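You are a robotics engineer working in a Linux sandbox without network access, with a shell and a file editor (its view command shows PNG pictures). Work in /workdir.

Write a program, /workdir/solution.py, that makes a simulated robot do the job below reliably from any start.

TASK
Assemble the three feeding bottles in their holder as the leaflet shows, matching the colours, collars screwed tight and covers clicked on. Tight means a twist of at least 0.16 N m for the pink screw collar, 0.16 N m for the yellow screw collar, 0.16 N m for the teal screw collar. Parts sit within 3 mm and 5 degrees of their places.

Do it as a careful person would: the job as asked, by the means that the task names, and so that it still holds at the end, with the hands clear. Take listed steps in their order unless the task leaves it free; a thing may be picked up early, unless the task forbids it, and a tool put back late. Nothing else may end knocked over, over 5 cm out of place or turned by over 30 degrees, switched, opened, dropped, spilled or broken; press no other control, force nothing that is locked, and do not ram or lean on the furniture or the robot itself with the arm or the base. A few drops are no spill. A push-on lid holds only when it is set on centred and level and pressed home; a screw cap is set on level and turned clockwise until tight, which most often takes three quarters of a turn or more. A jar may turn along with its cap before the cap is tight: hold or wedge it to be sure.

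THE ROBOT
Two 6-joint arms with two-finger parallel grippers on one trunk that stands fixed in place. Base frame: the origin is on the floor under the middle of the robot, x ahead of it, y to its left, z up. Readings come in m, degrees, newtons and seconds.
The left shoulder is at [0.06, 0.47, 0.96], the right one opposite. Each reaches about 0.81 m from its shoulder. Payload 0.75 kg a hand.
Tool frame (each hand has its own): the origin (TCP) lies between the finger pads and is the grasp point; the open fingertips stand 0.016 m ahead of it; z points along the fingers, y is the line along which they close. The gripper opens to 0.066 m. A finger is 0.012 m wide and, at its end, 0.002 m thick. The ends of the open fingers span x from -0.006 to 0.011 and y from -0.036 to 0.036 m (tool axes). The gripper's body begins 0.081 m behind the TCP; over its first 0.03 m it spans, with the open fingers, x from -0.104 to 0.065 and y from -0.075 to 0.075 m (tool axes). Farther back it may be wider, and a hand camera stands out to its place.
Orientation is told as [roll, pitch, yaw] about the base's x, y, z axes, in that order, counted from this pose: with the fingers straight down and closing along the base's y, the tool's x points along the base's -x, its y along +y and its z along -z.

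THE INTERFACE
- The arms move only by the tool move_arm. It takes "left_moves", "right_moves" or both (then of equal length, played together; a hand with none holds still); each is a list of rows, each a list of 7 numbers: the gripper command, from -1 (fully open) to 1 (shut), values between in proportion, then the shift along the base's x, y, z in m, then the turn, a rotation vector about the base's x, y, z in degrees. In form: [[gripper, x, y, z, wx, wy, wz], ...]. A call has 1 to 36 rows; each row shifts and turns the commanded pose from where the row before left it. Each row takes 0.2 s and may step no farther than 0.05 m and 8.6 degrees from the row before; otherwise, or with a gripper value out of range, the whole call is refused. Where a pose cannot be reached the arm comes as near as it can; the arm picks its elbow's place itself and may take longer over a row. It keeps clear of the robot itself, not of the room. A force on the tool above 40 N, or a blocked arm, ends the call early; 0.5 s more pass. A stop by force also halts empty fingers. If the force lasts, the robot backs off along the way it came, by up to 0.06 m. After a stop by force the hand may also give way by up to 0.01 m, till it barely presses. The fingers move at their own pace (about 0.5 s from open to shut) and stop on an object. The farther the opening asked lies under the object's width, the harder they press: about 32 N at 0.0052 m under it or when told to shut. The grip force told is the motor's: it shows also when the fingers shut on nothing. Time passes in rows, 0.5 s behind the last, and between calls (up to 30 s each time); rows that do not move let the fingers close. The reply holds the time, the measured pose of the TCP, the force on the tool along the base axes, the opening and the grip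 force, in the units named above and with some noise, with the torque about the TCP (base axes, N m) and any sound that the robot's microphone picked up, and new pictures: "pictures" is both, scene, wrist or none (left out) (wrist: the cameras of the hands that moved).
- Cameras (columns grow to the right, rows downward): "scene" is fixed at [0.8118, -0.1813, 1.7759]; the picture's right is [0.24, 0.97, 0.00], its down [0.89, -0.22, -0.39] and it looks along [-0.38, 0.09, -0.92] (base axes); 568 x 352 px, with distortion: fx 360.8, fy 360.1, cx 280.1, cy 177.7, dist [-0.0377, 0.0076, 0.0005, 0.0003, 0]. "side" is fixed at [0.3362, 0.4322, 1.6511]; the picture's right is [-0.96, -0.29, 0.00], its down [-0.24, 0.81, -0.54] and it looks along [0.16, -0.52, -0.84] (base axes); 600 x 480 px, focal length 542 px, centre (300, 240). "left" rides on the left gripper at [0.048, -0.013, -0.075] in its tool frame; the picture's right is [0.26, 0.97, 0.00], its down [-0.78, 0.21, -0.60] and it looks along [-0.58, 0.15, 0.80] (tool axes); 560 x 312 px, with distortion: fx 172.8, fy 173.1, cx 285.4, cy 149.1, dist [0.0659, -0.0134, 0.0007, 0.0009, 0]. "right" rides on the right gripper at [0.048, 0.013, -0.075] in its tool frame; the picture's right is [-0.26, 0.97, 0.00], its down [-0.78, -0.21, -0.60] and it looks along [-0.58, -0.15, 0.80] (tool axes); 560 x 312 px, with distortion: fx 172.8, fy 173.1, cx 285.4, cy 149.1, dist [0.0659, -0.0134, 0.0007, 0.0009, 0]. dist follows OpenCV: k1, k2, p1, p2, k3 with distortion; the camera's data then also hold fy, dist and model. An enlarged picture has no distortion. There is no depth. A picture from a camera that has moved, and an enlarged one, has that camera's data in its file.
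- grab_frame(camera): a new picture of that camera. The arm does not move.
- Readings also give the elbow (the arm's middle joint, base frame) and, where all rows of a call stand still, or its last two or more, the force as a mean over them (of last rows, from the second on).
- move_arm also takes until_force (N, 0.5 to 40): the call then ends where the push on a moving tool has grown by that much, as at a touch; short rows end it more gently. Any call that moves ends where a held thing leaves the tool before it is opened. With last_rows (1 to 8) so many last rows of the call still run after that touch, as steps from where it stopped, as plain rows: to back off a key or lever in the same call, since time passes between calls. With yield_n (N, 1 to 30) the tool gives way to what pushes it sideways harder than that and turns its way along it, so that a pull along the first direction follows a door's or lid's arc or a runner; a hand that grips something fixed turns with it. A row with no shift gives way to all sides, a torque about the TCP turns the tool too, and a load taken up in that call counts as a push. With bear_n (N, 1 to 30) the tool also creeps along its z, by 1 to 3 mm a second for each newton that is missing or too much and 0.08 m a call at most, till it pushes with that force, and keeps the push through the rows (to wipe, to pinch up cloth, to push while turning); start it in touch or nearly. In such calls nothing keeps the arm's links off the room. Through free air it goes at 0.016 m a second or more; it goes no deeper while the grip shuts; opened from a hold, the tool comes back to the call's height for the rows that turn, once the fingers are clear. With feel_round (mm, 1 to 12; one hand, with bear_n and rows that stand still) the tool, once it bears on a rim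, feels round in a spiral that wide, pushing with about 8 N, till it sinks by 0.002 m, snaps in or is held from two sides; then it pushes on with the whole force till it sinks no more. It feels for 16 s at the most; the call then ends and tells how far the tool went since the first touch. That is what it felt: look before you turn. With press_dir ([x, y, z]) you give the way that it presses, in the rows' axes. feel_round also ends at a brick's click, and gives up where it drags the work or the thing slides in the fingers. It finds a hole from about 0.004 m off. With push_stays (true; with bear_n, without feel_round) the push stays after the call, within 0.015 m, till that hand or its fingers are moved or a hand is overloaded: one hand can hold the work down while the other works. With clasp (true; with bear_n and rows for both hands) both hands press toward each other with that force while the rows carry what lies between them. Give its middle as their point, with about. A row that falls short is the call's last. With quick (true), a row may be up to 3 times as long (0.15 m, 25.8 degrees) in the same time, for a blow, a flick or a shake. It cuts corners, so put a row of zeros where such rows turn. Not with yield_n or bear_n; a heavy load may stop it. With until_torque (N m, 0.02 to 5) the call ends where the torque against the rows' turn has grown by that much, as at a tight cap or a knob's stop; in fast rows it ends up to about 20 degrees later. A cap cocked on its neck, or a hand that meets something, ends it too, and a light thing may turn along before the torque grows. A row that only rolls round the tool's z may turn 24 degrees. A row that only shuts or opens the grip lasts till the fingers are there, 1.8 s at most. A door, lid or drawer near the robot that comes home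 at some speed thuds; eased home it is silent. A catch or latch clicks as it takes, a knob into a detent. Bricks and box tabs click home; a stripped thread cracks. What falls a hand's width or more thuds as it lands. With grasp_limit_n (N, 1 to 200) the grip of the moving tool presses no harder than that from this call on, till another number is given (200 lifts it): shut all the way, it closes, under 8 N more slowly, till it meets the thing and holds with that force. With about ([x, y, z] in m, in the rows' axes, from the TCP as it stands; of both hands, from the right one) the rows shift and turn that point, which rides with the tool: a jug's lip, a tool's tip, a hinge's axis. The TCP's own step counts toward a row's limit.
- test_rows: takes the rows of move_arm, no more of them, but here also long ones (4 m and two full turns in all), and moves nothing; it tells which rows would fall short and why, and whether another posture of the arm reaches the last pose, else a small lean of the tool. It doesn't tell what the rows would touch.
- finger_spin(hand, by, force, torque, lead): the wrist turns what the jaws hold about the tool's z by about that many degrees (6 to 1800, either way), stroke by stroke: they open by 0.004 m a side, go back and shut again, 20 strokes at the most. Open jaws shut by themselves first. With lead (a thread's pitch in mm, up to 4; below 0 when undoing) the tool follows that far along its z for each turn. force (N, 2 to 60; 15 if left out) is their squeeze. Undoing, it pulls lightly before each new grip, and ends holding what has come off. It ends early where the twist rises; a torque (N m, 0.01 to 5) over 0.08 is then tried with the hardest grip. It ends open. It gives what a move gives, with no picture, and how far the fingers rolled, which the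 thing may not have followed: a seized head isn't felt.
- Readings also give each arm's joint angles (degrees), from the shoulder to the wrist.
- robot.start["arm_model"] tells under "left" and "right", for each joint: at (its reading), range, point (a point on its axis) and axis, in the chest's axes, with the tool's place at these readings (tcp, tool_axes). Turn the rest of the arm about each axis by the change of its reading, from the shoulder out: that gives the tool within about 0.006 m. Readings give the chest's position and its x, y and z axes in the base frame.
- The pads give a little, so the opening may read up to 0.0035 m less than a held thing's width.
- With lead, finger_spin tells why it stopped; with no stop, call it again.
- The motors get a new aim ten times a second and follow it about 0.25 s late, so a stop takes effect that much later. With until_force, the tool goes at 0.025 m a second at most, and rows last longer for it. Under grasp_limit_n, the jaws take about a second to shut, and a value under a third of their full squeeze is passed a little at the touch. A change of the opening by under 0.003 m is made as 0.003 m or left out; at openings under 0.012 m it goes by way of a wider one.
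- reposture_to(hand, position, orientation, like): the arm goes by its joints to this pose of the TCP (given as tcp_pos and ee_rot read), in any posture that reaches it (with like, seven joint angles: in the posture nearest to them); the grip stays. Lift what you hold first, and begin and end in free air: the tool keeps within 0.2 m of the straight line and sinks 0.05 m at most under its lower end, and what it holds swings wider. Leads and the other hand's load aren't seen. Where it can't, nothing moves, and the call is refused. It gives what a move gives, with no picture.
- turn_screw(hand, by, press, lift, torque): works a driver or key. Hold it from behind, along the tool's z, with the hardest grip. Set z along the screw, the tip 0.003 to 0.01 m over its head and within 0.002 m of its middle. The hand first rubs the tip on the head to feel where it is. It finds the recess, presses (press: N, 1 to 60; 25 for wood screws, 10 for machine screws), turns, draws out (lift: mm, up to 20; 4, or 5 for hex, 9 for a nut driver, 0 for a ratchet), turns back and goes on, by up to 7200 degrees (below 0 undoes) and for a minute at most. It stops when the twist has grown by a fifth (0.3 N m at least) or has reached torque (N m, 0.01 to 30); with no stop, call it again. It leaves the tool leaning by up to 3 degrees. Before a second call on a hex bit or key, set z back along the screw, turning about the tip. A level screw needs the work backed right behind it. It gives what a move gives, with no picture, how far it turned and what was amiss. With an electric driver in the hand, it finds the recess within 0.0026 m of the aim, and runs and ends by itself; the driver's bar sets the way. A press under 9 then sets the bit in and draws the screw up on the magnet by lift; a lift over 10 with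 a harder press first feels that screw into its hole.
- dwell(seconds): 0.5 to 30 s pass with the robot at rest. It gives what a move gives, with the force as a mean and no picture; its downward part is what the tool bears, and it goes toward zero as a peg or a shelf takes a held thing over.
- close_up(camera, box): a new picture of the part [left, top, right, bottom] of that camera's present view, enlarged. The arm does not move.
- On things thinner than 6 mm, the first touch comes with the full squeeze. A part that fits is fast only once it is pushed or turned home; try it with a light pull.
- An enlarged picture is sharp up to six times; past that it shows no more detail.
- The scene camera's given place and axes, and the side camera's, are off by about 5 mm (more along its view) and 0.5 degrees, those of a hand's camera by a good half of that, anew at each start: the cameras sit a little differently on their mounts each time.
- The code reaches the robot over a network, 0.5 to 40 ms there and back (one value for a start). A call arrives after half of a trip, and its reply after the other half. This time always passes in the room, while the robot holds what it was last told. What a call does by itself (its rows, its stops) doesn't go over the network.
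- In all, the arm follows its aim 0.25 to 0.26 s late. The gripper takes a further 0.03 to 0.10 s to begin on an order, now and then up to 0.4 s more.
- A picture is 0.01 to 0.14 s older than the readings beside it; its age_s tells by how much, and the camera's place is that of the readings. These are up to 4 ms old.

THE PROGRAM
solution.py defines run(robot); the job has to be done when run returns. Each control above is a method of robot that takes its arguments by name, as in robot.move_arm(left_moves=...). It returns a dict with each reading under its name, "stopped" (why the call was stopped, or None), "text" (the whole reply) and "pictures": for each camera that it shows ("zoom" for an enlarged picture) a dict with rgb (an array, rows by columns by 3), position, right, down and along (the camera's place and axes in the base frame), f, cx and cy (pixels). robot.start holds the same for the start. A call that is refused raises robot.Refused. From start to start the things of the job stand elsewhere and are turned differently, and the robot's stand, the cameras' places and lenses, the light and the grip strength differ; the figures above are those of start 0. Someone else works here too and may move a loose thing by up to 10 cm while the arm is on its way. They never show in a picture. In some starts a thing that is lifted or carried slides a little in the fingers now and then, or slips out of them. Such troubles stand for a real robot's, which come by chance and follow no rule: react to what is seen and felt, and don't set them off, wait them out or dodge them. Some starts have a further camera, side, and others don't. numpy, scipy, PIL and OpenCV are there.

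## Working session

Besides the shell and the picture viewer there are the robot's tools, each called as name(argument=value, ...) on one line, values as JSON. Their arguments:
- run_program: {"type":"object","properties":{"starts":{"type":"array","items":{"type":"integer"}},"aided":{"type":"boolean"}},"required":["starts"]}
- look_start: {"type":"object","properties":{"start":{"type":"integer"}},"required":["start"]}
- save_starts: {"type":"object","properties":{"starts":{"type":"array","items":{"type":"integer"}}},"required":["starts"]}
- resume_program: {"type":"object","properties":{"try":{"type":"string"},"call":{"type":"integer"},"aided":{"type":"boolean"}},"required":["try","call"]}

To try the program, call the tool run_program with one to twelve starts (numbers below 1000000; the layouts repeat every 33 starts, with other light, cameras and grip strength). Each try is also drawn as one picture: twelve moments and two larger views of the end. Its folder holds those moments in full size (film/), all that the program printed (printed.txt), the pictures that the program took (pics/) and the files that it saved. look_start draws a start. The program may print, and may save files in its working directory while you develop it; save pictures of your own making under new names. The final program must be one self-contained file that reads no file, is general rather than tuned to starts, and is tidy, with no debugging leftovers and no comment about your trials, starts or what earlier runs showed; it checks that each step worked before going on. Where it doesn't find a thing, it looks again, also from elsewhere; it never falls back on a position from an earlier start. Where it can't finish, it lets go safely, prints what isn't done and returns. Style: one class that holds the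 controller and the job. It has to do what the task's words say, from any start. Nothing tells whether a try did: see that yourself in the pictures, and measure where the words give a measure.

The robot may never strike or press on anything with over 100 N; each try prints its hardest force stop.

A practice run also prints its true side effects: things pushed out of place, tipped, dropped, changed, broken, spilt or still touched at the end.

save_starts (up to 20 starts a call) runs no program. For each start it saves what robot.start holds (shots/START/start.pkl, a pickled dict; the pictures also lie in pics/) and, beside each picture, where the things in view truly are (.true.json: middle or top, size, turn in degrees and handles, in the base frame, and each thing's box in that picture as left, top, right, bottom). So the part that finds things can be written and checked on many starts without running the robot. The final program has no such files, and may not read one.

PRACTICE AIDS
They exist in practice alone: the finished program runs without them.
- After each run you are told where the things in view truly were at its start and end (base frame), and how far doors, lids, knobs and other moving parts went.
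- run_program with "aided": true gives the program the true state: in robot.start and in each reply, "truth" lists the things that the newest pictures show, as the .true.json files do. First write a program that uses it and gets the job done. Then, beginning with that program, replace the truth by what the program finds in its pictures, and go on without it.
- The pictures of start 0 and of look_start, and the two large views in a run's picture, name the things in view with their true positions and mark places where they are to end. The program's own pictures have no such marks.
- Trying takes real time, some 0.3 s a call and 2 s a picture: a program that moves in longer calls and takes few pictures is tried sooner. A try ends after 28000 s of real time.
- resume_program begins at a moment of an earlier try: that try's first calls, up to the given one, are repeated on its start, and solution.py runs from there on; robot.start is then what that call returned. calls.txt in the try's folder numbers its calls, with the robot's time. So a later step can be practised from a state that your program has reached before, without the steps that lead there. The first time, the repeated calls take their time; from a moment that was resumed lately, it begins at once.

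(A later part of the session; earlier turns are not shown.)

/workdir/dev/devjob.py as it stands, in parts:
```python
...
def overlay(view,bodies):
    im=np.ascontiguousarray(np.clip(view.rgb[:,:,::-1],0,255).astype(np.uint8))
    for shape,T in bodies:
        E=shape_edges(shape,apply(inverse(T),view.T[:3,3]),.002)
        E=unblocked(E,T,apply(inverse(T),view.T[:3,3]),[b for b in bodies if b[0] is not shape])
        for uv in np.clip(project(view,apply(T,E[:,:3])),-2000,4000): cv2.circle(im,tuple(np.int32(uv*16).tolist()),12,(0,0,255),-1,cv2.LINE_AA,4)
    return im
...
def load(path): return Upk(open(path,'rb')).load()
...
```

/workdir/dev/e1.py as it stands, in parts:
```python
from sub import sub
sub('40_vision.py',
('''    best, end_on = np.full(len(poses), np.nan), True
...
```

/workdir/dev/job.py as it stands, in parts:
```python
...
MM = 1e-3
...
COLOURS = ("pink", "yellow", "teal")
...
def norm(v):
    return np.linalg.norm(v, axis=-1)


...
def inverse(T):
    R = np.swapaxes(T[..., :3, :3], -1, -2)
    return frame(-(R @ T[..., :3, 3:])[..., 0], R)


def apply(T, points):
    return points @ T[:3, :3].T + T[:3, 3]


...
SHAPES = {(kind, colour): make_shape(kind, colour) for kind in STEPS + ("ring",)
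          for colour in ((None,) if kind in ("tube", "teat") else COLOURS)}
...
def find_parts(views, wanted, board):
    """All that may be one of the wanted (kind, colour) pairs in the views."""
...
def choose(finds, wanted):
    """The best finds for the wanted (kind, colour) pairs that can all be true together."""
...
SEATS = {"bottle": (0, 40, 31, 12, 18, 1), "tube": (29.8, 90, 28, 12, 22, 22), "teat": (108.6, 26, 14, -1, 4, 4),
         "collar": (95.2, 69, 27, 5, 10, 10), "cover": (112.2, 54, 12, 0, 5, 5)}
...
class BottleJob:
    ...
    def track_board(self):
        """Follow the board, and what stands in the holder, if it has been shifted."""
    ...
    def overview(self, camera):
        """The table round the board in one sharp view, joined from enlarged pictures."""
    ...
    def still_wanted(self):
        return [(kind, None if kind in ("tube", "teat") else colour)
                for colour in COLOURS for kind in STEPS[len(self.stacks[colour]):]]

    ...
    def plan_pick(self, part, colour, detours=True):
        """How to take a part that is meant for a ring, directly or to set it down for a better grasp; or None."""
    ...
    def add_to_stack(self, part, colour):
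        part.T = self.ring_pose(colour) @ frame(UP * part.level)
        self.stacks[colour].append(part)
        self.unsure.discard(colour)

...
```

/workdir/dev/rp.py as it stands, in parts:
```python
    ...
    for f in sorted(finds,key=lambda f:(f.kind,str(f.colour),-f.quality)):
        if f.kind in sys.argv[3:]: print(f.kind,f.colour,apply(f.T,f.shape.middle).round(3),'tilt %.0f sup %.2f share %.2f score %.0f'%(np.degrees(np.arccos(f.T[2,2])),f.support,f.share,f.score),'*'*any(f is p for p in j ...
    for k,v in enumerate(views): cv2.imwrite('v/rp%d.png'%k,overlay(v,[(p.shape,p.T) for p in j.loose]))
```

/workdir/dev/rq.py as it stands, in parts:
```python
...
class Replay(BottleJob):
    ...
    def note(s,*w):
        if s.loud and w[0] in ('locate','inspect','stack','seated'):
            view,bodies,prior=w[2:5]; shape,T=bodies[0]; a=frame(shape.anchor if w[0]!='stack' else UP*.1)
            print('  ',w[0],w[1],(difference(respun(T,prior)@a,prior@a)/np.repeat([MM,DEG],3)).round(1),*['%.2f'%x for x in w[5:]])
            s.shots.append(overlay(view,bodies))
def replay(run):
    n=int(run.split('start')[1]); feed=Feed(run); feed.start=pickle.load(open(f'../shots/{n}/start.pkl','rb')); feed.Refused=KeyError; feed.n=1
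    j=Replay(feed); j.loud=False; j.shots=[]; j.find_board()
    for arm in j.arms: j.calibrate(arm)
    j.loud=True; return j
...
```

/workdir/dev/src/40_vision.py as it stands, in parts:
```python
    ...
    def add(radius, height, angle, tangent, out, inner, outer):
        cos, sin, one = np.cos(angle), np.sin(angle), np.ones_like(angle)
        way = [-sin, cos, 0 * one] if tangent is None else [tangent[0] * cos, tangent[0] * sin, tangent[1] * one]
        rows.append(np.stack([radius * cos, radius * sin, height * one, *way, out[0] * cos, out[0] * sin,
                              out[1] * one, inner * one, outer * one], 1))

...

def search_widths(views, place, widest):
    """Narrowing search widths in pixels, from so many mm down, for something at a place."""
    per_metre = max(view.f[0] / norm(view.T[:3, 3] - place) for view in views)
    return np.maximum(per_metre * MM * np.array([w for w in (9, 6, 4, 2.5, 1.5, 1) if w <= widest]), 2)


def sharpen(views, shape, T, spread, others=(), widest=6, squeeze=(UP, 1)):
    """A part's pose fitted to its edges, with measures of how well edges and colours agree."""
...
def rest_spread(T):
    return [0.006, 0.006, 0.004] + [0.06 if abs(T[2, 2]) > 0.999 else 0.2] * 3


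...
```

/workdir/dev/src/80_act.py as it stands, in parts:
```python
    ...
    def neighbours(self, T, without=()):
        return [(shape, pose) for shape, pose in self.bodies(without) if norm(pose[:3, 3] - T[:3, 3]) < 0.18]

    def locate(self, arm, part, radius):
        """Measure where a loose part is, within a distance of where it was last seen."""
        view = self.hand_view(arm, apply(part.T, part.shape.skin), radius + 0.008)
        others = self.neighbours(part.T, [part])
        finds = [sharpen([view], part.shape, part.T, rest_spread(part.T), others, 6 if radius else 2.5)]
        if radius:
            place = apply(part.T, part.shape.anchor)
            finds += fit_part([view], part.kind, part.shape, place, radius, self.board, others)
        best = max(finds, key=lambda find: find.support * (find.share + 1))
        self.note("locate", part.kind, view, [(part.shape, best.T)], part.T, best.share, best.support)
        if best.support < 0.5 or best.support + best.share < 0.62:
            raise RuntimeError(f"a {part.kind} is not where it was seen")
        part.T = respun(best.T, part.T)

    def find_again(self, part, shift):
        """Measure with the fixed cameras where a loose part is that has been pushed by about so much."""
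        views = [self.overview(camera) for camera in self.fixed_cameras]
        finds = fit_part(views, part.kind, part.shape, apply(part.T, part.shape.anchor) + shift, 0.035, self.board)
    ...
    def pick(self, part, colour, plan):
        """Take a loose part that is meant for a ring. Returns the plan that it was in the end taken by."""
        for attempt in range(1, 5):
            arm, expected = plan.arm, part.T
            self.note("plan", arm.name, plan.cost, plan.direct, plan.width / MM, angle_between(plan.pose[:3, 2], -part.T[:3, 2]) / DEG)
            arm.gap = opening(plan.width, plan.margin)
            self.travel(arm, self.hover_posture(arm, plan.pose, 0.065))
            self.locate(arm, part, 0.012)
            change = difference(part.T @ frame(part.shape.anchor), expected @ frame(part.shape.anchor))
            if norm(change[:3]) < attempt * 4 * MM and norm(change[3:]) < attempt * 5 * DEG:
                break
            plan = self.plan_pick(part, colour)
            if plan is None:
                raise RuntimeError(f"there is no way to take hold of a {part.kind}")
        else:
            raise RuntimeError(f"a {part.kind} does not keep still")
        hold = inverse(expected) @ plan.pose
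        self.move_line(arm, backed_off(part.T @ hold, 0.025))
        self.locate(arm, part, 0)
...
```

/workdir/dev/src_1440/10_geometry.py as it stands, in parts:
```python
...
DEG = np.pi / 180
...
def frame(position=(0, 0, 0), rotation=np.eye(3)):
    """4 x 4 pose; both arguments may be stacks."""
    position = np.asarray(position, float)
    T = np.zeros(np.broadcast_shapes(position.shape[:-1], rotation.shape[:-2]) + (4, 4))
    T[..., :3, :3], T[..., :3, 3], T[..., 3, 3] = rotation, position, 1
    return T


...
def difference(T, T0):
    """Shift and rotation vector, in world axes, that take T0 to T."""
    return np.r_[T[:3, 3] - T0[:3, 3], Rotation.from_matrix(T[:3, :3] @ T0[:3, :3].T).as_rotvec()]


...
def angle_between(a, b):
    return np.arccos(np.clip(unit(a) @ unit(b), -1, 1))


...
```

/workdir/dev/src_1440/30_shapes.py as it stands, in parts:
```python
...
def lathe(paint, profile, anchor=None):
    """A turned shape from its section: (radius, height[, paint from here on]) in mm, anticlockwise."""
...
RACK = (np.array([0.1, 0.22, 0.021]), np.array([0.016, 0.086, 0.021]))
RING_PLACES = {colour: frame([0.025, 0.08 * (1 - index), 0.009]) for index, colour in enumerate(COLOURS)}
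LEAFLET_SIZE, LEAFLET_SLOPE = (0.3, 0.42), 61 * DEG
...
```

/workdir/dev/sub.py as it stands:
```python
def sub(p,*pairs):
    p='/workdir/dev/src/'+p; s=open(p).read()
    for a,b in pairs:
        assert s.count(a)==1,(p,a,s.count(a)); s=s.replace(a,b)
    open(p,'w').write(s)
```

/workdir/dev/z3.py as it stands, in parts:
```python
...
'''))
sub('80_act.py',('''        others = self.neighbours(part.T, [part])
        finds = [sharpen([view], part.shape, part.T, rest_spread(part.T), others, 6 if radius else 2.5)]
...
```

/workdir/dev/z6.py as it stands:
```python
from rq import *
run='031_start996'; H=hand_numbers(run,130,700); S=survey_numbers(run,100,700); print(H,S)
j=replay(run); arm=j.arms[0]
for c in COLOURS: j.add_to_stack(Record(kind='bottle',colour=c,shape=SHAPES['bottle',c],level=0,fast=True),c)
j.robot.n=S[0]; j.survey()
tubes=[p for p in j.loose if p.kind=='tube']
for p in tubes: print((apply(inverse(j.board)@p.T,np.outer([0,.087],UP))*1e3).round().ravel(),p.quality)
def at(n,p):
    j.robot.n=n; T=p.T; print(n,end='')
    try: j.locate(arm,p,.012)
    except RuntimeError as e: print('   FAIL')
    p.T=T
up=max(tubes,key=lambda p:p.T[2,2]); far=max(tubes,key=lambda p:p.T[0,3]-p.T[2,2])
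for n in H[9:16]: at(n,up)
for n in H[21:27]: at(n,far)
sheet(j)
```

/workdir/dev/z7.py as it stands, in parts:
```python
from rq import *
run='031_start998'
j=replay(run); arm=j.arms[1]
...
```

View /workdir/dev/v/m.png

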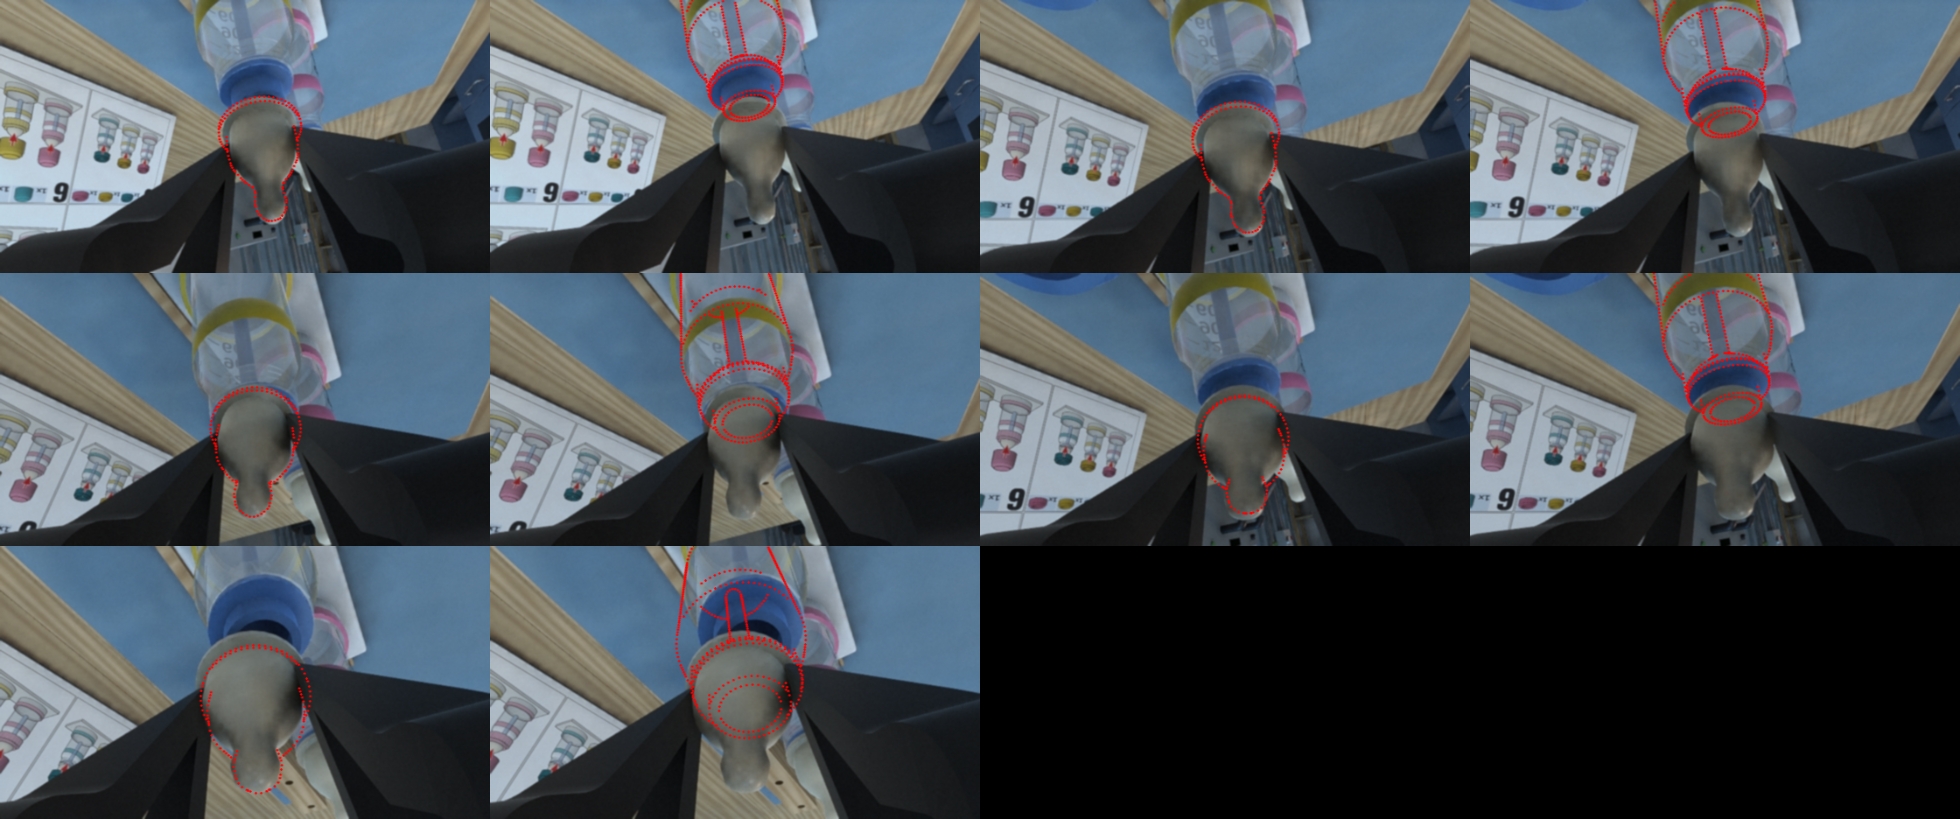

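```bash
cd /workdir/dev; grep -n -B12 -A6 "^.\{11\}down" ../runs/028_start183/log.txt | sed -n 150,215p | cut -c1-190
```

```text
(no output)
```

```bash
cd /workdir/dev; grep -n "inspect teat" ../runs/028_start183/log.txt | head -3; awk '/inspect teat/{c++} c>=1 && c<=14' ../runs/028_start183/log.txt | cut -c1-170 | head -90
```

```text
166: 281   377  inspect teat d [ 1.8 -0.9  0.8 -5.3  0.1  1. ] 0.70 0.89 in hand [-0.2 -0.3  8.5] axis [-0.938  0.017 -0.345]
168: 284   386  inspect teat d [-0.7  0.7  0.  -1.   2.2 -0.1] 0.85 0.83 in hand [-0.3  0.6  8.1] axis [-0.952  0.025 -0.306]
171: 286   387  inspect teat d [-1.6 -0.1 -1.   0.4  0.9  0.2] 0.83 0.82 in hand [0.8 0.8 6.6] axis [-0.956  0.013 -0.293]
 281   377  inspect teat d [ 1.8 -0.9  0.8 -5.3  0.1  1. ] 0.70 0.89 in hand [-0.2 -0.3  8.5] axis [-0.938  0.017 -0.345]
 281   377  seat cost 4 [87.8 69.8]
 284   386  inspect teat d [-0.7  0.7  0.  -1.   2.2 -0.1] 0.85 0.83 in hand [-0.3  0.6  8.1] axis [-0.952  0.025 -0.306]
 284   386  stack pink d [ 0.5 -0.3  0.5 -0.1  0.  -0. ] 122.00 0.82 at [25.5 79.6  9.5] tilt 0.1
 284   386  audit tube -0.163 0.921
 286   387  inspect teat d [-1.6 -0.1 -1.   0.4  0.9  0.2] 0.83 0.82 in hand [0.8 0.8 6.6] axis [-0.956  0.013 -0.293]
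 286   387  stack pink d [ 0.3 -0.1  1.   0.   0.1 -0. ] 161.00 0.86 at [25.7 79.6 10. ] tilt 0.1
 287   388  lined [ 0.641 -0.144 -0.536  0.36  -0.072 -0.297]
 288   390  dipped [ 0.5  0.4  1.4  0.1 -0.4 -0. ] [-5.7, -6.7, 3.0]
 289   390  hooked [-0.6 -0.4 -0.4 -0.5  0.3  1.3] [-6.6, -7.0, 3.5]
 291   393  inspect teat d [12.   1.6  5.8  1.3 -1.7 -0. ] 0.97 0.80 in hand [-8.3 -0.5 16.4] axis [-0.945 -0.001 -0.326]
 291   393  stack pink d [-0.6  0.4  0.7 -0.1  0.1 -0. ] 127.00 0.82 at [25.  79.8  9.7] tilt 0.2
 291   393  down [13.8  1.8 14.2] [-0.2, -0.4, -1.0]
 292   394  relaxed 13.894
 295   397  inspect teat d [ 0.  -0.1 -0.2 -1.3  1.5 -0.3] 1.02 0.84 in hand [-8.  -0.6 16.4] axis [-0.955  0.016 -0.297]
 295   397  stack pink d [-0.4 -0.3  0.4 -0.1  0.1 -0. ] 170.00 0.88 at [24.8 79.6  9.4] tilt 0.1
 299   400  lined [-0.043 -0.579 -0.184 -0.363  0.592  0.766]
 302   403  dipped [ 0.8  0.3  4.9 -0.1 -0.7 -0.1] [-2.1, -4.4, 6.4]
 304   404  hooked [-0.   1.1  5.3  0.2 -0.3 -0. ] [-6.6, -8.5, 10.0]
 306   407  inspect teat d [-0.2 -0.2 -0.3  0.7 -2.9 -0. ] 0.99 0.86 in hand [-7.7 -0.7 16.2] axis [-0.938  0.017 -0.345]
 306   407  stack pink d [-0.7  1.2  1.   0.1 -0.   0. ] 128.00 0.79 at [24.2 81.2 10. ] tilt 0.1
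 306   407  down [ 1.1 -0.6 12.9] [-3.1, -3.1, 4.2]
 307   408  relaxed 12.959
 310   410  inspect teat d [-0.9  0.1 -0.2 -0.  -0.7 -0.1] 0.99 0.94 in hand [-7.4 -0.4 15.3] axis [-0.934  0.02  -0.356]
 310   410  stack pink d [-5.2 -2.2 -0.3  0.7 -3.2  0. ] 142.00 0.81 at [24.6 80.   8.8] tilt 3.2
 312   412  lined [-0.449  0.195  0.109  0.275  0.019 -0.474]
 314   414  dipped [ 0.6 -1.   4.1 -0.2 -0.7 -0.1] [-4.9, -5.1, 8.1]
 316   416  hooked [-0.   0.3  5.9  0.1  0.6  0.9] [-4.5, -3.4, 7.4]
 318   418  inspect teat d [-1.  -0.2 -0.4  0.4 -0.4 -0. ] 0.99 0.83 in hand [-6.7 -0.4 14.5] axis [-0.931  0.016 -0.364]
 318   418  stack pink d [ 9.3  3.9  1.5 -1.2  1.6 -0. ] 157.00 0.77 at [24.7 80.3 10.6] tilt 2.0
 318   418  down [-9.7 -3.9 13.3] [-3.2, -1.9, 5.8]
 319   419  relaxed 13.213
 322   422  inspect teat d [-0.8  0.1 -0.6 -0.2  1.1  0. ] 1.04 0.90 in hand [-6.1 -0.1 13.8] axis [-0.938  0.014 -0.346]
 322   422  stack pink d [ 0.8 -0.7 -0.5 -0.  -0.1  0. ] 142.00 0.72 at [28.8 82.   8.5] tilt 0.1
 326   425  lined [-0.056  0.048 -0.409  0.077  0.126 -0.239]
 329   428  dipped [ 1.2  0.4  4.   0.5 -0.5  0.3] [3.6, 4.0, 7.9]
 331   429  hooked [0.  0.1 4.9 0.2 0.9 0.9] [-6.0, -6.9, 8.5]
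 333   431  inspect teat d [-0.4 -0.   0.1  0.2 -0.6 -0. ] 1.04 0.90 in hand [-6.  -0.  13.4] axis [-0.934  0.013 -0.357]
 333   431  stack pink d [-0.2 -0.4  1.1 -0.   0.1  0. ] 132.00 0.69 at [28.3 81.6 10.1] tilt 0.1
 333   431  down [ 1.1  0.4 12.4] [-7.1, -8.2, 6.5]
 334   432  relaxed 12.598
 335   433  MISHAP the teat does not go onto the pink bottle's place @ advance:2031 seat:1876
 335   433  ===== teat 3 real 1591 cpu 70
 338   435  inspect teat d [-0.2 -0.1 -0.1 -0.3  0.4  0. ] 0.99 0.91 in hand [-5.8 -0.1 13.3] axis [-0.937  0.016 -0.349]
 339   436  aside 1.934 [0.492 0.013 0.75 ] [0. 0. 1.]
 341   440  inspect teat d [-0.  -0.1  0.1  0.1 -0.6  0.1] 1.02 0.94 in hand [-5.9 -0.2 13.2] axis [-0.933  0.017 -0.359]
 351   453  track 0.568 [ 0.01   0.962  0.     0.     0.    -0.049]
 366   453  surveyed 9 of 9 pcov:t1/q0.87 tcov:t1/q0.84 ycov:t1/q0.83 tcol:t1/q0.73 pcol:t0/q0.72 ycol:t0/q0.60 tea:t1/q0.47 tea:t1/q0.45 tea:t16/q0.43
 368   466  stack pink d [-0.6  0.8 -0.5  0.   0.  -0. ] 146.00 0.86 at [24.4 80.8  8.5] tilt 0.0
 368   466  seated teat d [ 0.6  0.2 -3.8 -0.3 -0.2 -0. ] -0.38 0.59 at [ 25.   80.9 113.4] tilt 0.3
 368   466  plan left 0.272 True 30.200 40.000
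 370   471  locate teat d [1.6 2.4 0.8 0.4 0.5 0. ] 0.49 0.97 at [-112.6   58.6   15.2] tilt 0.5
 372   473  locate teat d [-0.3  0.1 -0.8 -0.3 -0.2 -0. ] 0.55 0.98 at [-112.9   58.7   14.5] tilt 0.4
 374   477  gripped 26.700 4.200 [-0.4 -2.1  0.2]
 377   479  inspect teat d [-1.2  0.4  0.5  0.3  0.5  0. ] 0.88 0.92 in hand [ 1.7 -0.8  7.6] axis [-0.647  0.012 -0.762]
 377   479  seat cost 4 [58.3 40.3]
 379   482  inspect teat d [ 0.3 -0.2 -0.1 -0.   0.5 -0.1] 0.88 0.98 in hand [ 1.6 -0.6  8. ] axis [-0.65  0.02 -0.76]
 379   482  stack pink d [-0.   1.2  0.4 -0.   0.  -0. ] 214.00 0.90 at [24.9 81.2  9.4] tilt 0.0
 379   482  audit tube 0.466 0.945
```

```bash
cd /workdir/dev; cat > z8.py <<'E'
import glob,re,sys,numpy as np
def vec(l,k=0): return np.array([float(x) for x in l.split('[')[k+1].split(']')[0].replace(',',' ').split()])
rows={}
for f in sorted(glob.glob('../runs/02[368]_start*/log.txt')+glob.glob('../runs/030_start*/log.txt')):
    L=[l[11:].strip() for l in open(f)]; cur=None
    for l in L:
        if l.startswith('inspect'):
            kind=l.split()[1]; sup=float(l.split(']')[1].split()[1]); ax=vec(l,2); pos=vec(l,1)
        if l.startswith('seat cost'): cur=dict(kind=kind,ax=ax,pos=pos,d=[],f=f[8:20],X=''); rows.setdefault(kind,[]).append(cur)
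        if l.startswith('stack'): ss=float(l.split(']')[1].split()[1])
        if cur and l.startswith('down'):
            v=vec(l); cur['d'].append((v[2],np.hypot(*v[:2]),np.degrees(np.arccos(min(1,ax@cur['ax']/np.linalg.norm(ax)/np.linalg.norm(cur['ax'])))),np.linalg.norm(pos-cur['pos']),sup,ss))
        if cur and (l.startswith('=====') or l.startswith('MISHAP')):
            if l[0]=='M': cur['X']=l[7:50]
            cur=None
for k,R in rows.items():
    ok=np.array([r['d'][-1] for r in R if r['d'] and not r['X']])
    print('==',k,len(ok)); print(np.percentile(ok,[0,5,50,95,100],axis=0).round(2))
    for r in R:
        if r['d'] and (r['X'] or max(d[2] for d in r['d'])>8 or r['d'][-1][5]<.5 or r['d'][-1][1]>4): print(r['f'],' | '.join('z%.0f xy%.0f sw%.0f sl%.0f s%.2f st%.2f'%d for d in r['d']),r['X'])
E
python z8.py
```

```text
== bottle 93
[[ 6.5   0.14  0.    0.    0.74  0.5 ]
 [ 8.86  0.3   0.12  0.1   0.8   0.65]
 [12.3   1.08  0.64  0.86  0.86  0.78]
 [17.88  2.35  2.74  3.01  0.92  0.86]
 [19.6   3.66  3.48  7.5   0.96  0.95]]
== tube 90
[[ 7.2   0.2   0.    0.1   0.83  0.55]
 [10.97  0.3   0.09  0.14  0.89  0.62]
 [13.9   1.26  0.36  0.6   0.94  0.77]
 [16.22  2.71  1.49  1.61  0.99  0.89]
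 [18.9   7.35  6.37  3.14  1.    0.92]]
023_start120 z12 xy1 sw4 sl2 s0.90 st0.95 the tube of the pink bottle does not sit we
026_start137 z13 xy2 sw0 sl0 s0.88 st0.46 the tube of the pink bottle does not sit we
026_start147 z13 xy1 sw0 sl1 s0.92 st0.56 the tube of the pink bottle does not sit we
028_start188 z12 xy7 sw1 sl1 s0.98 st0.67 
== teat 82
[[-2.700e+00  1.000e-02  2.100e-01  1.400e-01  8.600e-01  5.000e-01]
 [-1.000e+00  2.800e-01  4.600e-01  2.400e-01  9.000e-01  6.200e-01]
 [ 1.200e+00  1.020e+00  2.810e+00  9.900e-01  9.600e-01  7.600e-01]
 [ 2.800e+00  2.240e+00  1.696e+01  2.600e+00  9.900e-01  8.300e-01]
 [ 6.300e+00  2.940e+00  3.476e+01  5.520e+00  1.000e+00  8.600e-01]]
023_start122 z7 xy4 sw13 sl1 s0.94 st0.79 | z7 xy2 sw18 sl2 s0.96 st0.83 | z-1 xy2 sw16 sl1 s0.99 st0.69 
023_start122 z5 xy3 sw18 sl1 s0.95 st0.80 | z2 xy1 sw17 sl2 s0.92 st0.84 
023_start122 z6 xy3 sw10 sl1 s0.97 st0.76 | z1 xy0 sw13 sl1 s0.97 st0.72 
026_start139 z10 xy2 sw8 sl1 s0.89 st0.79 | z1 xy2 sw9 sl1 s0.95 st0.50 
026_start139 z7 xy2 sw9 sl3 s0.86 st0.41 a pose is out of reach @ advance:2005 seat:
026_start140 z6 xy3 sw8 sl3 s0.93 st0.76 | z-2 xy1 sw9 sl4 s0.96 st0.73 
026_start140 z6 xy0 sw9 sl1 s0.93 st0.81 | z0 xy1 sw10 sl1 s0.92 st0.72 
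026_start141 z6 xy5 sw19 sl1 s0.96 st0.78 | z3 xy2 sw32 sl6 s0.95 st0.68 
026_start141 z7 xy2 sw10 sl2 s0.96 st0.69 | z-1 xy1 sw11 sl2 s0.96 st0.79 
026_start143 z8 xy3 sw14 sl1 s0.92 st0.73 a pose is out of reach @ advance:2005 seat:
026_start144 z6 xy4 sw15 sl3 s0.98 st0.89 | z-1 xy2 sw14 sl2 s0.95 st0.71 
026_start146 z4 xy5 sw15 sl2 s0.94 st0.75 | z2 xy3 sw35 sl2 s0.87 st0.64 
026_start147 z5 xy3 sw8 sl1 s0.97 st0.65 | z-0 xy1 sw15 sl2 s0.99 st0.62 
028_start158 z9 xy1 sw5 sl1 s0.96 st0.84 | z1 xy1 sw10 sl2 s0.98 st0.79 
028_start161 z6 xy4 sw17 sl2 s0.90 st0.82 | z-3 xy1 sw21 sl2 s0.90 st0.60 
028_start162 z4 xy3 sw15 sl1 s0.97 st0.73 | z1 xy0 sw17 sl1 s0.96 st0.78 
028_start172 z8 xy4 sw2 sl1 s0.95 st0.68 | z7 xy6 sw10 sl3 s0.90 st0.65 | z13 xy1 sw3 sl9 s0.84 st0.73 | z8 xy2 sw7 sl8 s0.82 st0.80 the teat does not go onto the pink bottle's
028_start183 z14 xy14 sw2 sl11 s0.80 st0.82 | z13 xy1 sw0 sl11 s0.86 st0.79 | z13 xy10 sw1 sl9 s0.83 st0.77 | z12 xy1 sw1 sl8 s0.90 st0.69 the teat does not go onto the pink bottle's
028_start183 z6 xy3 sw12 sl1 s0.96 st0.78 | z2 xy2 sw15 sl4 s0.92 st0.70 the teat of the pink bottle does not sit we
030_start169 z10 xy1 sw3 sl1 s0.96 st0.69 | z7 xy2 sw1 sl2 s0.82 st0.65 a pose is out of reach @ advance:2092 seat:
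030_start202 z8 xy3 sw8 sl2 s0.80 st0.75 | z1 xy0 sw9 sl1 s0.93 st0.76 
030_start235 z6 xy4 sw12 sl1 s0.90 st0.76 | z-1 xy1 sw15 sl3 s0.97 st0.68 
== collar 80
[[ 5.8   0.1   0.    0.    0.9   0.59]
 [ 6.3   0.28  0.1   0.    0.91  0.63]
 [ 8.15  0.99  0.71  0.14  0.96  0.86]
 [10.61  2.04  6.39  1.75  0.99  0.94]
 [14.6   3.28  8.08  2.84  0.99  0.96]]
023_start120 z15 xy0 sw1 sl1 s0.97 st0.64 | z11 xy1 sw1 sl2 s0.96 st0.75 | z9 xy1 sw8 sl2 s0.95 st0.92 
== cover 77
[[-1.2   0.05  0.1   0.22  0.83  0.53]
 [-0.81  0.21  0.13  0.8   0.88  0.67]
 [ 0.31  0.85  0.59  1.4   0.94  0.76]
 [ 3.6   2.    4.76  2.9   0.98  0.87]
 [ 4.6   2.61  7.38  3.64  0.99  0.92]]
026_start141 z5 xy1 sw4 sl2 s0.92 st0.69 | z5 xy3 sw4 sl2 s0.91 st0.82 | z5 xy2 sw4 sl2 s0.95 st0.75 | z5 xy2 sw4 sl2 s0.93 st0.76 the cover does not go onto the pink bottle'
028_start161 z5 xy6 sw1 sl1 s0.87 st0.74 the cover of the pink bottle does not sit w
```

```bash
cd /workdir/dev; cat > z9.py <<'E'
from rq import *
import time
run='031_start998'
j=replay(run)
for c in COLOURS:
    for k in ('bottle','tube','teat')[:2+(c!='teal')]: j.add_to_stack(Record(kind=k,colour=c,shape=SHAPES[k,c if k=='bottle' else None],level=SEATS[k][0]*MM,fast=True),c)
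j.robot.n=518
j.track_board(); views=[j.overview(c) for c in j.fixed_cameras]; print([c.name for c in j.fixed_cameras], j.board[:3,3])
finds=find_parts(views,j.still_wanted(),j.board); j.loose=choose(finds,j.still_wanted())
for f in sorted(finds,key=lambda f:-f.quality):
    if f.kind=='teat': print(apply(f.T,f.shape.middle).round(3),f.T[:3,2].round(2),'sup %.2f share %.2f'%(f.support,f.share),'*'*any(f is p for p in j.loose))
for p in j.loose:
    if p.kind=='teat':
        pl=j.plan_pick(p,'teal'); print(pl and (pl.arm.name,pl.cost,pl.direct)); print(apply(inverse(j.board),apply(p.T,p.shape.middle)))
for k,v in enumerate(views): cv2.imwrite('v/rp%d.png'%k,overlay(v,[(p.shape,p.T) for p in j.loose]))
E
python z9.py
```

```text
['scene', 'side'] [ 0.48  -0.049  0.749]
[0.568 0.035 0.765] [-0.96  0.04 -0.28] sup 0.75 share 0.62 *
None
[0.088 0.085 0.015]
```

View /workdir/dev/v/rp0.png

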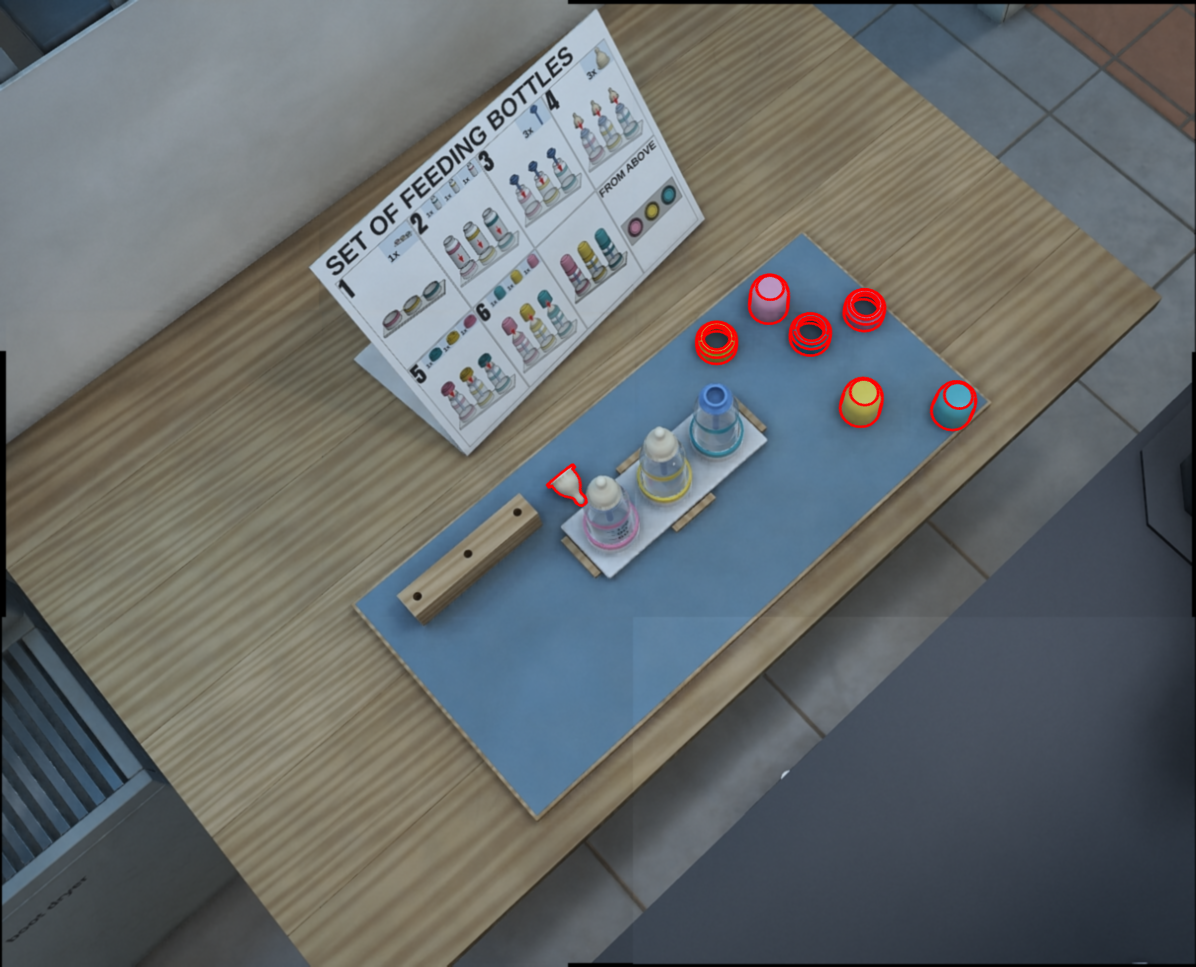

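```bash
cd /workdir/dev; cat > z10.py <<'E'
import glob,re,numpy as np
R=[]
for f in sorted(glob.glob('../runs/02[3-9]_start*/log.txt')+glob.glob('../runs/030_start*/log.txt')):
    L=[l[11:].strip() for l in open(f)]
    for i,l in enumerate(L):
        if l.startswith('locate'):
            sh,su=map(float,l.split(']')[1].split()[:2]); R.append((l.split()[1],sh,su))
            if su<.62 or su+sh<.75: print(f[8:20],l[:130],'->',L[i+1][:30])
for k in ('bottle','tube','teat','collar','cover'):
    a=np.array([r[1:] for r in R if r[0]==k]); print(k,len(a),np.percentile(a,[1,5,50],axis=0).round(2).tolist())
E
python z10.py; python - <<'E'
import pickle,numpy as np
L=pickle.load(open('/workdir/dev/v/layouts.pkl','rb')); print(type(L)); x=L[0] if not isinstance(L,dict) else L[list(L)[0]]; print(type(x), str(x)[:600])
E
grep -n "def note" -A45 devjob.py | head -80
```

```text
023_start119 locate collar d [ 0.3  0.2  0.2 -0.   0.  -0. ] -0.44 0.06 at [-140.     2.4   11.6] tilt 0.1 -> MISHAP a collar is not where i
023_start120 locate teat d [0. 0. 0. 0. 0. 0.] -0.43 0.00 at [-130.1   -3.4   17.5] tilt 15.4 -> MISHAP a teat is not where it 
023_start122 locate bottle d [ 2.3  6.5 -0.4 -1.1  0.4 -0. ] 0.65 0.46 at [ -4.9 238.4  52.3] tilt 1.3 -> MISHAP a bottle is not where i
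023_start122 locate bottle d [-0.1  3.3 -1.1  0.7 -0.   0. ] 0.62 0.52 at [ -7.2 235.3  51.6] tilt 0.6 -> locate bottle d [-0.7 -1.2 -1.
023_start122 locate bottle d [-0.7 -1.2 -1.2 -0.  -0.1 -0. ] 0.62 0.56 at [ -8.  234.   50.4] tilt 0.6 -> gripped 48.900 14.300 [-0.1  1
023_start122 locate tube d [ 0.8 -0.4  0.5 -0.8  0.2  0.2] 0.79 0.58 at [-124.8  102.8   18.9] tilt 79.8 -> gripped 34.500 13.100 [ 0.2 -1
024_start103 locate tube d [-2.5  0.1 -0.1 -0.2  0.   0. ] -0.05 0.40 at [140.1 210.   18.5] tilt 79.5 -> MISHAP a tube is not where it 
024_start136 locate tube d [-1.2  0.6  1.  -0.1  0.   0.1] -0.08 0.37 at [142.5 204.6  19.2] tilt 79.5 -> MISHAP a tube is not where it 
024_start136 locate tube d [-1.1  0.7  1.   0.3 -0.  -0.1] -0.09 0.38 at [142.6 204.5  19.1] tilt 79.3 -> MISHAP a tube is not where it 
026_start137 locate tube d [-0.2 -0.4 -0.2  0.6  0.5 -0. ] 0.67 0.52 at [ 25.7  79.3 117.2] tilt 1.2 -> locate tube d [ 0.4 -0.2  0.1 
026_start137 locate tube d [ 0.4 -0.2  0.1  0.1 -0.4  0. ] 0.45 0.55 at [ 26.1  79.1 117.3] tilt 1.3 -> gripped 36.400 12.400 [-0.926 
026_start141 locate teat d [ 0.4  0.1 -0.2  0.2 -0.1  0. ] -0.42 0.16 at [ 153.  -272.9   14.2] tilt 0.3 -> MISHAP a teat is not where it 
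026_start144 locate bottle d [ 0.2 -0.4 -0.5  0.7  0.5  0. ] 0.22 0.37 at [ 13.8 247.8  54.6] tilt 0.6 -> MISHAP a bottle is not where i
028_start161 locate collar d [-0.3  0.4  0.1  0.   0.  -0. ] -0.43 0.04 at [  34.8 -313.1   11. ] tilt 0.2 -> MISHAP a collar is not where i
028_start163 locate bottle d [ 0.2 -0.5 -0.2  0.3 -0.3 -0. ] 0.54 0.61 at [-129.   175.8   52.1] tilt 1.0 -> gripped 48.800 15.900 [0.5 0.6
028_start164 locate bottle d [-0.   0.1 -0.  -0.1  0.   0. ] -0.03 0.76 at [-80.8 236.   54.7] tilt 0.3 -> gripped 49.000 14.300 [-0.9 -0
028_start164 locate collar d [-9.8 20.6  7.4  6.7  7.4 -0.1] 0.38 0.44 at [   1.1 -321.6   18.4] tilt 10.0 -> MISHAP a collar is not where i
028_start170 locate bottle d [-0.4  0.4 -0.   0.5 -0.2 -0.3] -0.43 0.02 at [158.5 434.7  11.4] tilt 91.8 -> MISHAP a bottle is not where i
029_start169 locate tube d [0. 0. 0. 0. 0. 0.] 0.00 0.00 at [142.2 199.8  17.8] tilt 78.9 -> MISHAP a tube is not where it 
029_start169 locate tube d [0. 0. 0. 0. 0. 0.] 0.00 0.00 at [142.  199.7  17.9] tilt 79.4 -> MISHAP a tube is not where it 
029_start202 locate tube d [0. 0. 0. 0. 0. 0.] 0.00 0.00 at [141.4 200.   19. ] tilt 79.9 -> MISHAP a tube is not where it 
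029_start235 locate bottle d [-0.1 -0.1 -0.3 -0.4  0.1  0. ] 0.34 0.53 at [-133.8    8.4   54.5] tilt 1.5 -> gripped 49.000 16.900 [ 0.726 
029_start235 locate tube d [0. 0. 0. 0. 0. 0.] 0.00 0.00 at [141.8 200.   18.3] tilt 79.5 -> MISHAP a tube is not where it 
029_start235 locate tube d [0. 0. 0. 0. 0. 0.] 0.00 0.00 at [141.8 200.   18.5] tilt 79.2 -> MISHAP a tube is not where it 
029_start235 locate tube d [-1.4  2.   0.8  0.9  0.5 -0.3] 0.84 0.51 at [-110.3   74.5   18.9] tilt 80.0 -> locate tube d [ 0.2  0.1  0.2 
029_start235 locate tube d [ 0.2  0.1  0.2  0.6  0.3 -0.1] 0.77 0.46 at [-110.1   74.6   19.1] tilt 80.7 -> MISHAP a tube is not where it 
bottle 257 [[-0.04, 0.49], [0.21, 0.64], [0.49, 0.81]]
tube 322 [[0.0, 0.0], [0.46, 0.74], [0.84, 0.95]]
teat 201 [[-0.07, 0.89], [0.12, 0.92], [0.53, 0.97]]
collar 176 [[0.18, 0.34], [0.61, 0.9], [0.83, 0.97]]
cover 179 [[0.7, 0.81], [0.75, 0.85], [0.83, 0.98]]
<class 'dict'>
<class 'tuple'> (array([[ 1.   ,  0.   ,  0.   ,  0.535],
       [ 0.   ,  1.   ,  0.   , -0.095],
       [ 0.   ,  0.   ,  1.   ,  0.752],
       [ 0.   ,  0.   ,  0.   ,  1.   ]]), array([[ 0.99939083,  0.0348995 ,  0.        ,  0.745     ],
       [-0.0348995 ,  0.99939083,  0.        , -0.015     ],
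       [ 0.        ,  0.        ,  1.        ,  0.74      ],
       [ 0.        ,  0.        ,  0.        ,  1.        ]]), [(('bottle', 'pink'), array([[1.   , 0.   , 0.   , 0.514],
       [0.   , 1.   , 0.   , 0.23 ],
       [0.   , 0.   , 1.   , 0.752],
       [0.   , 0.   , 0.   , 1.   ]])), (('tube', None
52:    def note(s,*w):
53-        head='%4d %5.0f '%(s.robot.n,s.reading['time_s'])
54-        if w[0]=='survey': return s.note_survey(w[1])
55-        if w[0]=='mishap': w=['MISHAP',str(w[1])[:150],'@',' '.join('%s:%d'%(f.name,f.lineno) for f in traceback.extract_tb(w[1].__traceback__)[1:])]
56-        if w[0]=='truth':
57-            if s.robot.truth:
58-                s.robot.grab_frame(camera='scene'); c=min(COLOURS,key=lambda c:norm(s.ring_pose(c)[:3,3]-w[1][:3,3]))
59-                t=[t for t in s.robot.truth if (c in t['name'] and t['centre'][2]>.8) or 'holder' in t['name']]; y={x['name'][-6:]:x['yaw'] for x in t}
60-                w=['  T',' | '.join('%s %s y%.0f t%s'%(t['name'][-6:],t['centre'][2],t['yaw'],t['tilt']) for t in t),'REL %.0f'%((y.get('collar',0)-y.get('bottle',0))%360)]
61-            else: return
62-        if w[0]=='mark':
63-            s.mark=w[2] if len(w)>2 else None
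64-            with open('ck/%d_%s.pkl'%(s.robot.n,w[1].replace(' ','_')),'wb') as f: Pk(f).dump({k:v for k,v in s.__dict__.items() if k not in('robot','out','t0','MISHAPS')})
65-            print(head,'=====',w[1],'real %.0f cpu %.0f'%(time.time()-s.t0,time.process_time()),file=s.out); return
66-        if len(w)>2 and isinstance(w[2],Record) and hasattr(w[2],'rgb'):
67-            view,bodies,prior=w[2:5]; base='v/%04d_%s_%s'%(s.robot.n,w[0],w[1])
68-            cv2.imwrite(base+'.jpg',overlay(view,bodies))
69-            pic=dict(view.picture); pic['rgb']=cv2.imencode('.png',pic['rgb'])[1]
70-            arm=min(s.arms,key=lambda a:norm(s.tool(a)[:3,3]-view.tool[:3,3]))
71-            with open(base+'.pkl','wb') as f: Pk(f).dump(dict(picture=pic,T=view.T,tool=view.tool,gain=arm.gain,arm=arm.name,squash=getattr(arm.held,'squash',1),gap=s.finger_gap(arm),bodies=bodies,prior=prior,board=s.board,all=s.bodies(),truth=s.robot.truth))
72-            shape,T=bodies[0]; a=frame(shape.anchor if w[0]!='stack' else UP*.1*(name_of(shape)[0]!='ring'))
73-            d=difference(respun(T,prior)@a,prior@a)/np.repeat([MM,DEG],3); more=''
74-            if w[0]=='inspect':
75-                G=inverse(view.tool)@T; more='in hand %s axis %s'%((apply(G,UP*GRIPS[w[1]][0][0]*MM)*1e3).round(1),G[:3,2].round(3))
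76-            else: more='at %s tilt %.1f'%((apply(inverse(s.board)@T,shape.anchor*(w[0]=='locate'))*1e3).round(1),np.degrees(np.arccos(T[2,2])))
77-            print(head,w[0],w[1],'d',d.round(1),*['%.2f'%x for x in w[5:]],more,file=s.out); return
78-        print(head,*map(fmt,w),file=s.out)
79:    def note_survey(s,views):
80-        for k,v in enumerate(views): cv2.imwrite('v/%04d_survey%d.jpg'%(s.robot.n,k),overlay(v,[(p.shape,p.T) for p in s.loose]))
81-        if len(s.loose)<len(s.still_wanted()) or len(s.loose)==15:
82-          with open('v/%04d_survey.pkl'%s.robot.n,'wb') as f: Pk(f).dump(dict(views=[Record(**dict(vars(v),rgb=cv2.imencode('.png',v.rgb.clip(0,255).astype(np.uint8))[1],code=None,seen=cv2.imencode('.png',(v.seen*255).astype(np.uint8))[1])) for v in views],board=s.board,leaflet=s.leaflet,wanted=s.still_wanted(),truth=s.robot.start.get('truth')))
83-        s.note('surveyed',len(s.loose),'of',len(s.still_wanted()),' '.join('%s%s:t%.0f/q%.2f'%((p.colour or '')[:1],p.kind[:3],np.degrees(np.arccos(p.T[2,2])),p.quality) for p in s.loose))
84-def main(robot,f,resume=None,cls=Dev,cap=1e9):
85-    Proxy.cap=cap
86-    j=cls(robot,resume)
87-    try: f(j)
88-    except TimeUp: pass
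89-    except Exception: traceback.print_exc(file=j.out); print(traceback.format_exc()[-300:])
90-    j.note('end real %.0f cpu %.0f'%(time.time()-j.t0,time.process_time()))
```

```bash
cd /workdir/dev; cp -r src src_1740; python - <<'E'
import pickle,numpy as np
L=pickle.load(open('v/layouts.pkl','rb'))
o=set()
for k,(B,lf,parts) in L.items():
    for (kind,c),T in parts:
        p=(np.linalg.inv(B)@T)[:3,3]
        if kind=='tube' and T[2,2]>.99 and abs(p[0]-.1)<.02: o.add(tuple((p*1e3).round()))
print(sorted(o))
E
python - <<'E'
from sub import sub
sub('30_shapes.py',
('''RING_PLACES =''','''# What hides the stem of a tube that stands in one of the rack's holes, and where those are.
SOCKET = lathe("wood", [(4.5, 0), (16, 0), (16, 42), (4.5, 42)])
SOCKET_PLACES = [frame([0.1, 0.22 + 0.068 * index, 0]) for index in (-1, 0, 1)]
RING_PLACES ='''))
sub('80_act.py',
('''        others = self.neighbours(part.T, [part])
        finds = [sharpen([view], part.shape, part.T, rest_spread(part.T), others, 6 if radius else 2.5)]
''','''        others = self.neighbours(part.T, [part]) + [(SOCKET, self.board @ place) for place in SOCKET_PLACES]
        finds = [sharpen([view], part.shape, part.T, rest_spread(part.T), others, 6 if radius else 2.5)]
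'''),
('''        self.note("locate", part.kind, view, [(part.shape, best.T)], part.T, best.share, best.support)
        if best.support < 0.5 or best.support + best.share < 0.62:
            raise RuntimeError(f"a {part.kind} is not where it was seen")
''','''        if best.support < 0.5 or best.support + best.share < 0.62:
            best = finds[0]
            self.note("locate", part.kind, view, [(part.shape, best.T)], part.T, best.share, best.support)
            if best.support < 0.35 or best.support + best.share < 0.25 or not alike(part.shape, best.T, part.T, 6):
                raise RuntimeError(f"a {part.kind} is not where it was seen")
        self.note("locate", part.kind, view, [(part.shape, best.T)], part.T, best.share, best.support)
'''),
('''            change = difference(part.T @ frame(part.shape.anchor), expected @ frame(part.shape.anchor))
            if norm(change[:3]) < attempt * 4 * MM and norm(change[3:]) < attempt * 5 * DEG:
''','''            if alike(part.shape, part.T, expected, attempt * 4):
'''))
sub('40_vision.py',
('''def search_widths(''','''def alike(shape, A, B, limit):
    """Whether two poses of a part differ by less than so many mm, and its axis by little more in degrees."""
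    return (norm(apply(A, shape.anchor) - apply(B, shape.anchor)) < limit * MM
            and angle_between(A[:3, 2], B[:3, 2]) < 1.25 * limit * DEG)


def search_widths('''))
E
python build.py; python z6.py; grep -n "def respun" -A8 src/10_geometry.py; grep -n "def angle_between" -A4 src/10_geometry.py
```

```text
[(np.float64(84.0), np.float64(356.0), np.float64(-13.0)), (np.float64(100.0), np.float64(150.0), np.float64(-1.0)), (np.float64(110.0), np.float64(361.0), np.float64(-13.0))]
[130, 134, 157, 159, 164, 167, 169, 171, 174, 176, 199, 221, 243, 318, 391, 393, 399, 401, 403, 407, 410, 412, 433, 435, 456, 477, 549, 622, 624, 629, 632, 641, 643, 645, 650, 653, 655, 657, 660, 682, 684, 689, 692, 694] [141, 183, 205, 227, 250, 324, 418, 441, 462, 483, 556, 667]
[-108.  363.   -0. -136.  283.   20.] 0.7847873325829274
[101. 152.  -1. 101. 152.  86.] 0.46432713674569975
[155. 275.   5. 103. 343.  20.] 0.32615144004101504
176   locate tube [-0.2  0.2 -0.1 -0.1  0.1 -0. ] 0.34 0.44
   locate tube [-0.2  0.2 -0.1 -0.1  0.1 -0. ] 0.34 0.44
199   locate tube [-0.6 -1.7 -0.8 -0.6  1.6 -0. ] -0.04 0.40
   locate tube [-0.6 -1.7 -0.8 -0.6  1.6 -0. ] -0.04 0.40
221   locate tube [-1.5 -1.1 -0.2 -0.8  0.6 -0. ] 0.12 0.50
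   locate tube [-1.5 -1.1 -0.2 -0.8  0.6 -0. ] 0.12 0.50
243   locate tube [-0.2 -1.7  0.1 -0.5  0.7 -0. ] 0.12 0.50
318   locate tube [-1.2  0.1 -0.  -0.3 -0.1 -0. ] 0.01 0.36
   locate tube [-1.2  0.1 -0.  -0.3 -0.1 -0. ] 0.01 0.36
391   locate tube [-1.2 -2.6  1.4 -0.4  0.5 -0. ] 0.23 0.93
393   locate tube [-0.9 -2.6  1.  -0.4  0.5 -0. ] 0.47 0.93
412   locate tube [-0.9 -3.3 -1.  -3.  -2.6  1.5] -0.14 0.70
   locate tube [-0.9 -3.3 -1.  -3.  -2.6  1.5] -0.14 0.70
433   locate tube [-0.9 -3.8 -0.9 -2.7 -2.4  1.6] -0.07 0.68
   locate tube [-0.9 -3.8 -0.9 -2.7 -2.4  1.6] -0.07 0.68
435   locate tube [-1.  -3.2 -0.3 -2.6 -2.3  1.7] -0.11 0.70
   locate tube [-1.  -3.2 -0.3 -2.6 -2.3  1.7] -0.11 0.70
456   locate tube [-0.9 -2.5  1.1 -3.3 -3.   2.3] -0.25 0.74
   locate tube [-0.9 -2.5  1.1 -3.3 -3.   2.3] -0.25 0.74
477   locate tube [-1.1 -3.3 -0.7 -2.9 -2.6  1.6] -0.14 0.68
   locate tube [-1.1 -3.3 -0.7 -2.9 -2.6  1.6] -0.14 0.68
549   locate tube [-0.8 -2.5  1.4 -3.3 -3.   2.4] -0.25 0.77
   locate tube [-0.8 -2.5  1.4 -3.3 -3.   2.4] -0.25 0.77
68:def respun(T, like):
69-    """Pose T, turned about its own z to lie closest to another pose."""
70-    M = T[:3, :3].T @ like[:3, :3]
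71-    return T @ turn(2, np.arctan2(M[1, 0] - M[0, 1], M[0, 0] + M[1, 1]))
72-
73-
74-def angle_between(a, b):
75-    return np.arccos(np.clip(unit(a) @ unit(b), -1, 1))
76-
74:def angle_between(a, b):
75-    return np.arccos(np.clip(unit(a) @ unit(b), -1, 1))
76-
77-
78-# ---------------------------------------------------------------- the arm
```

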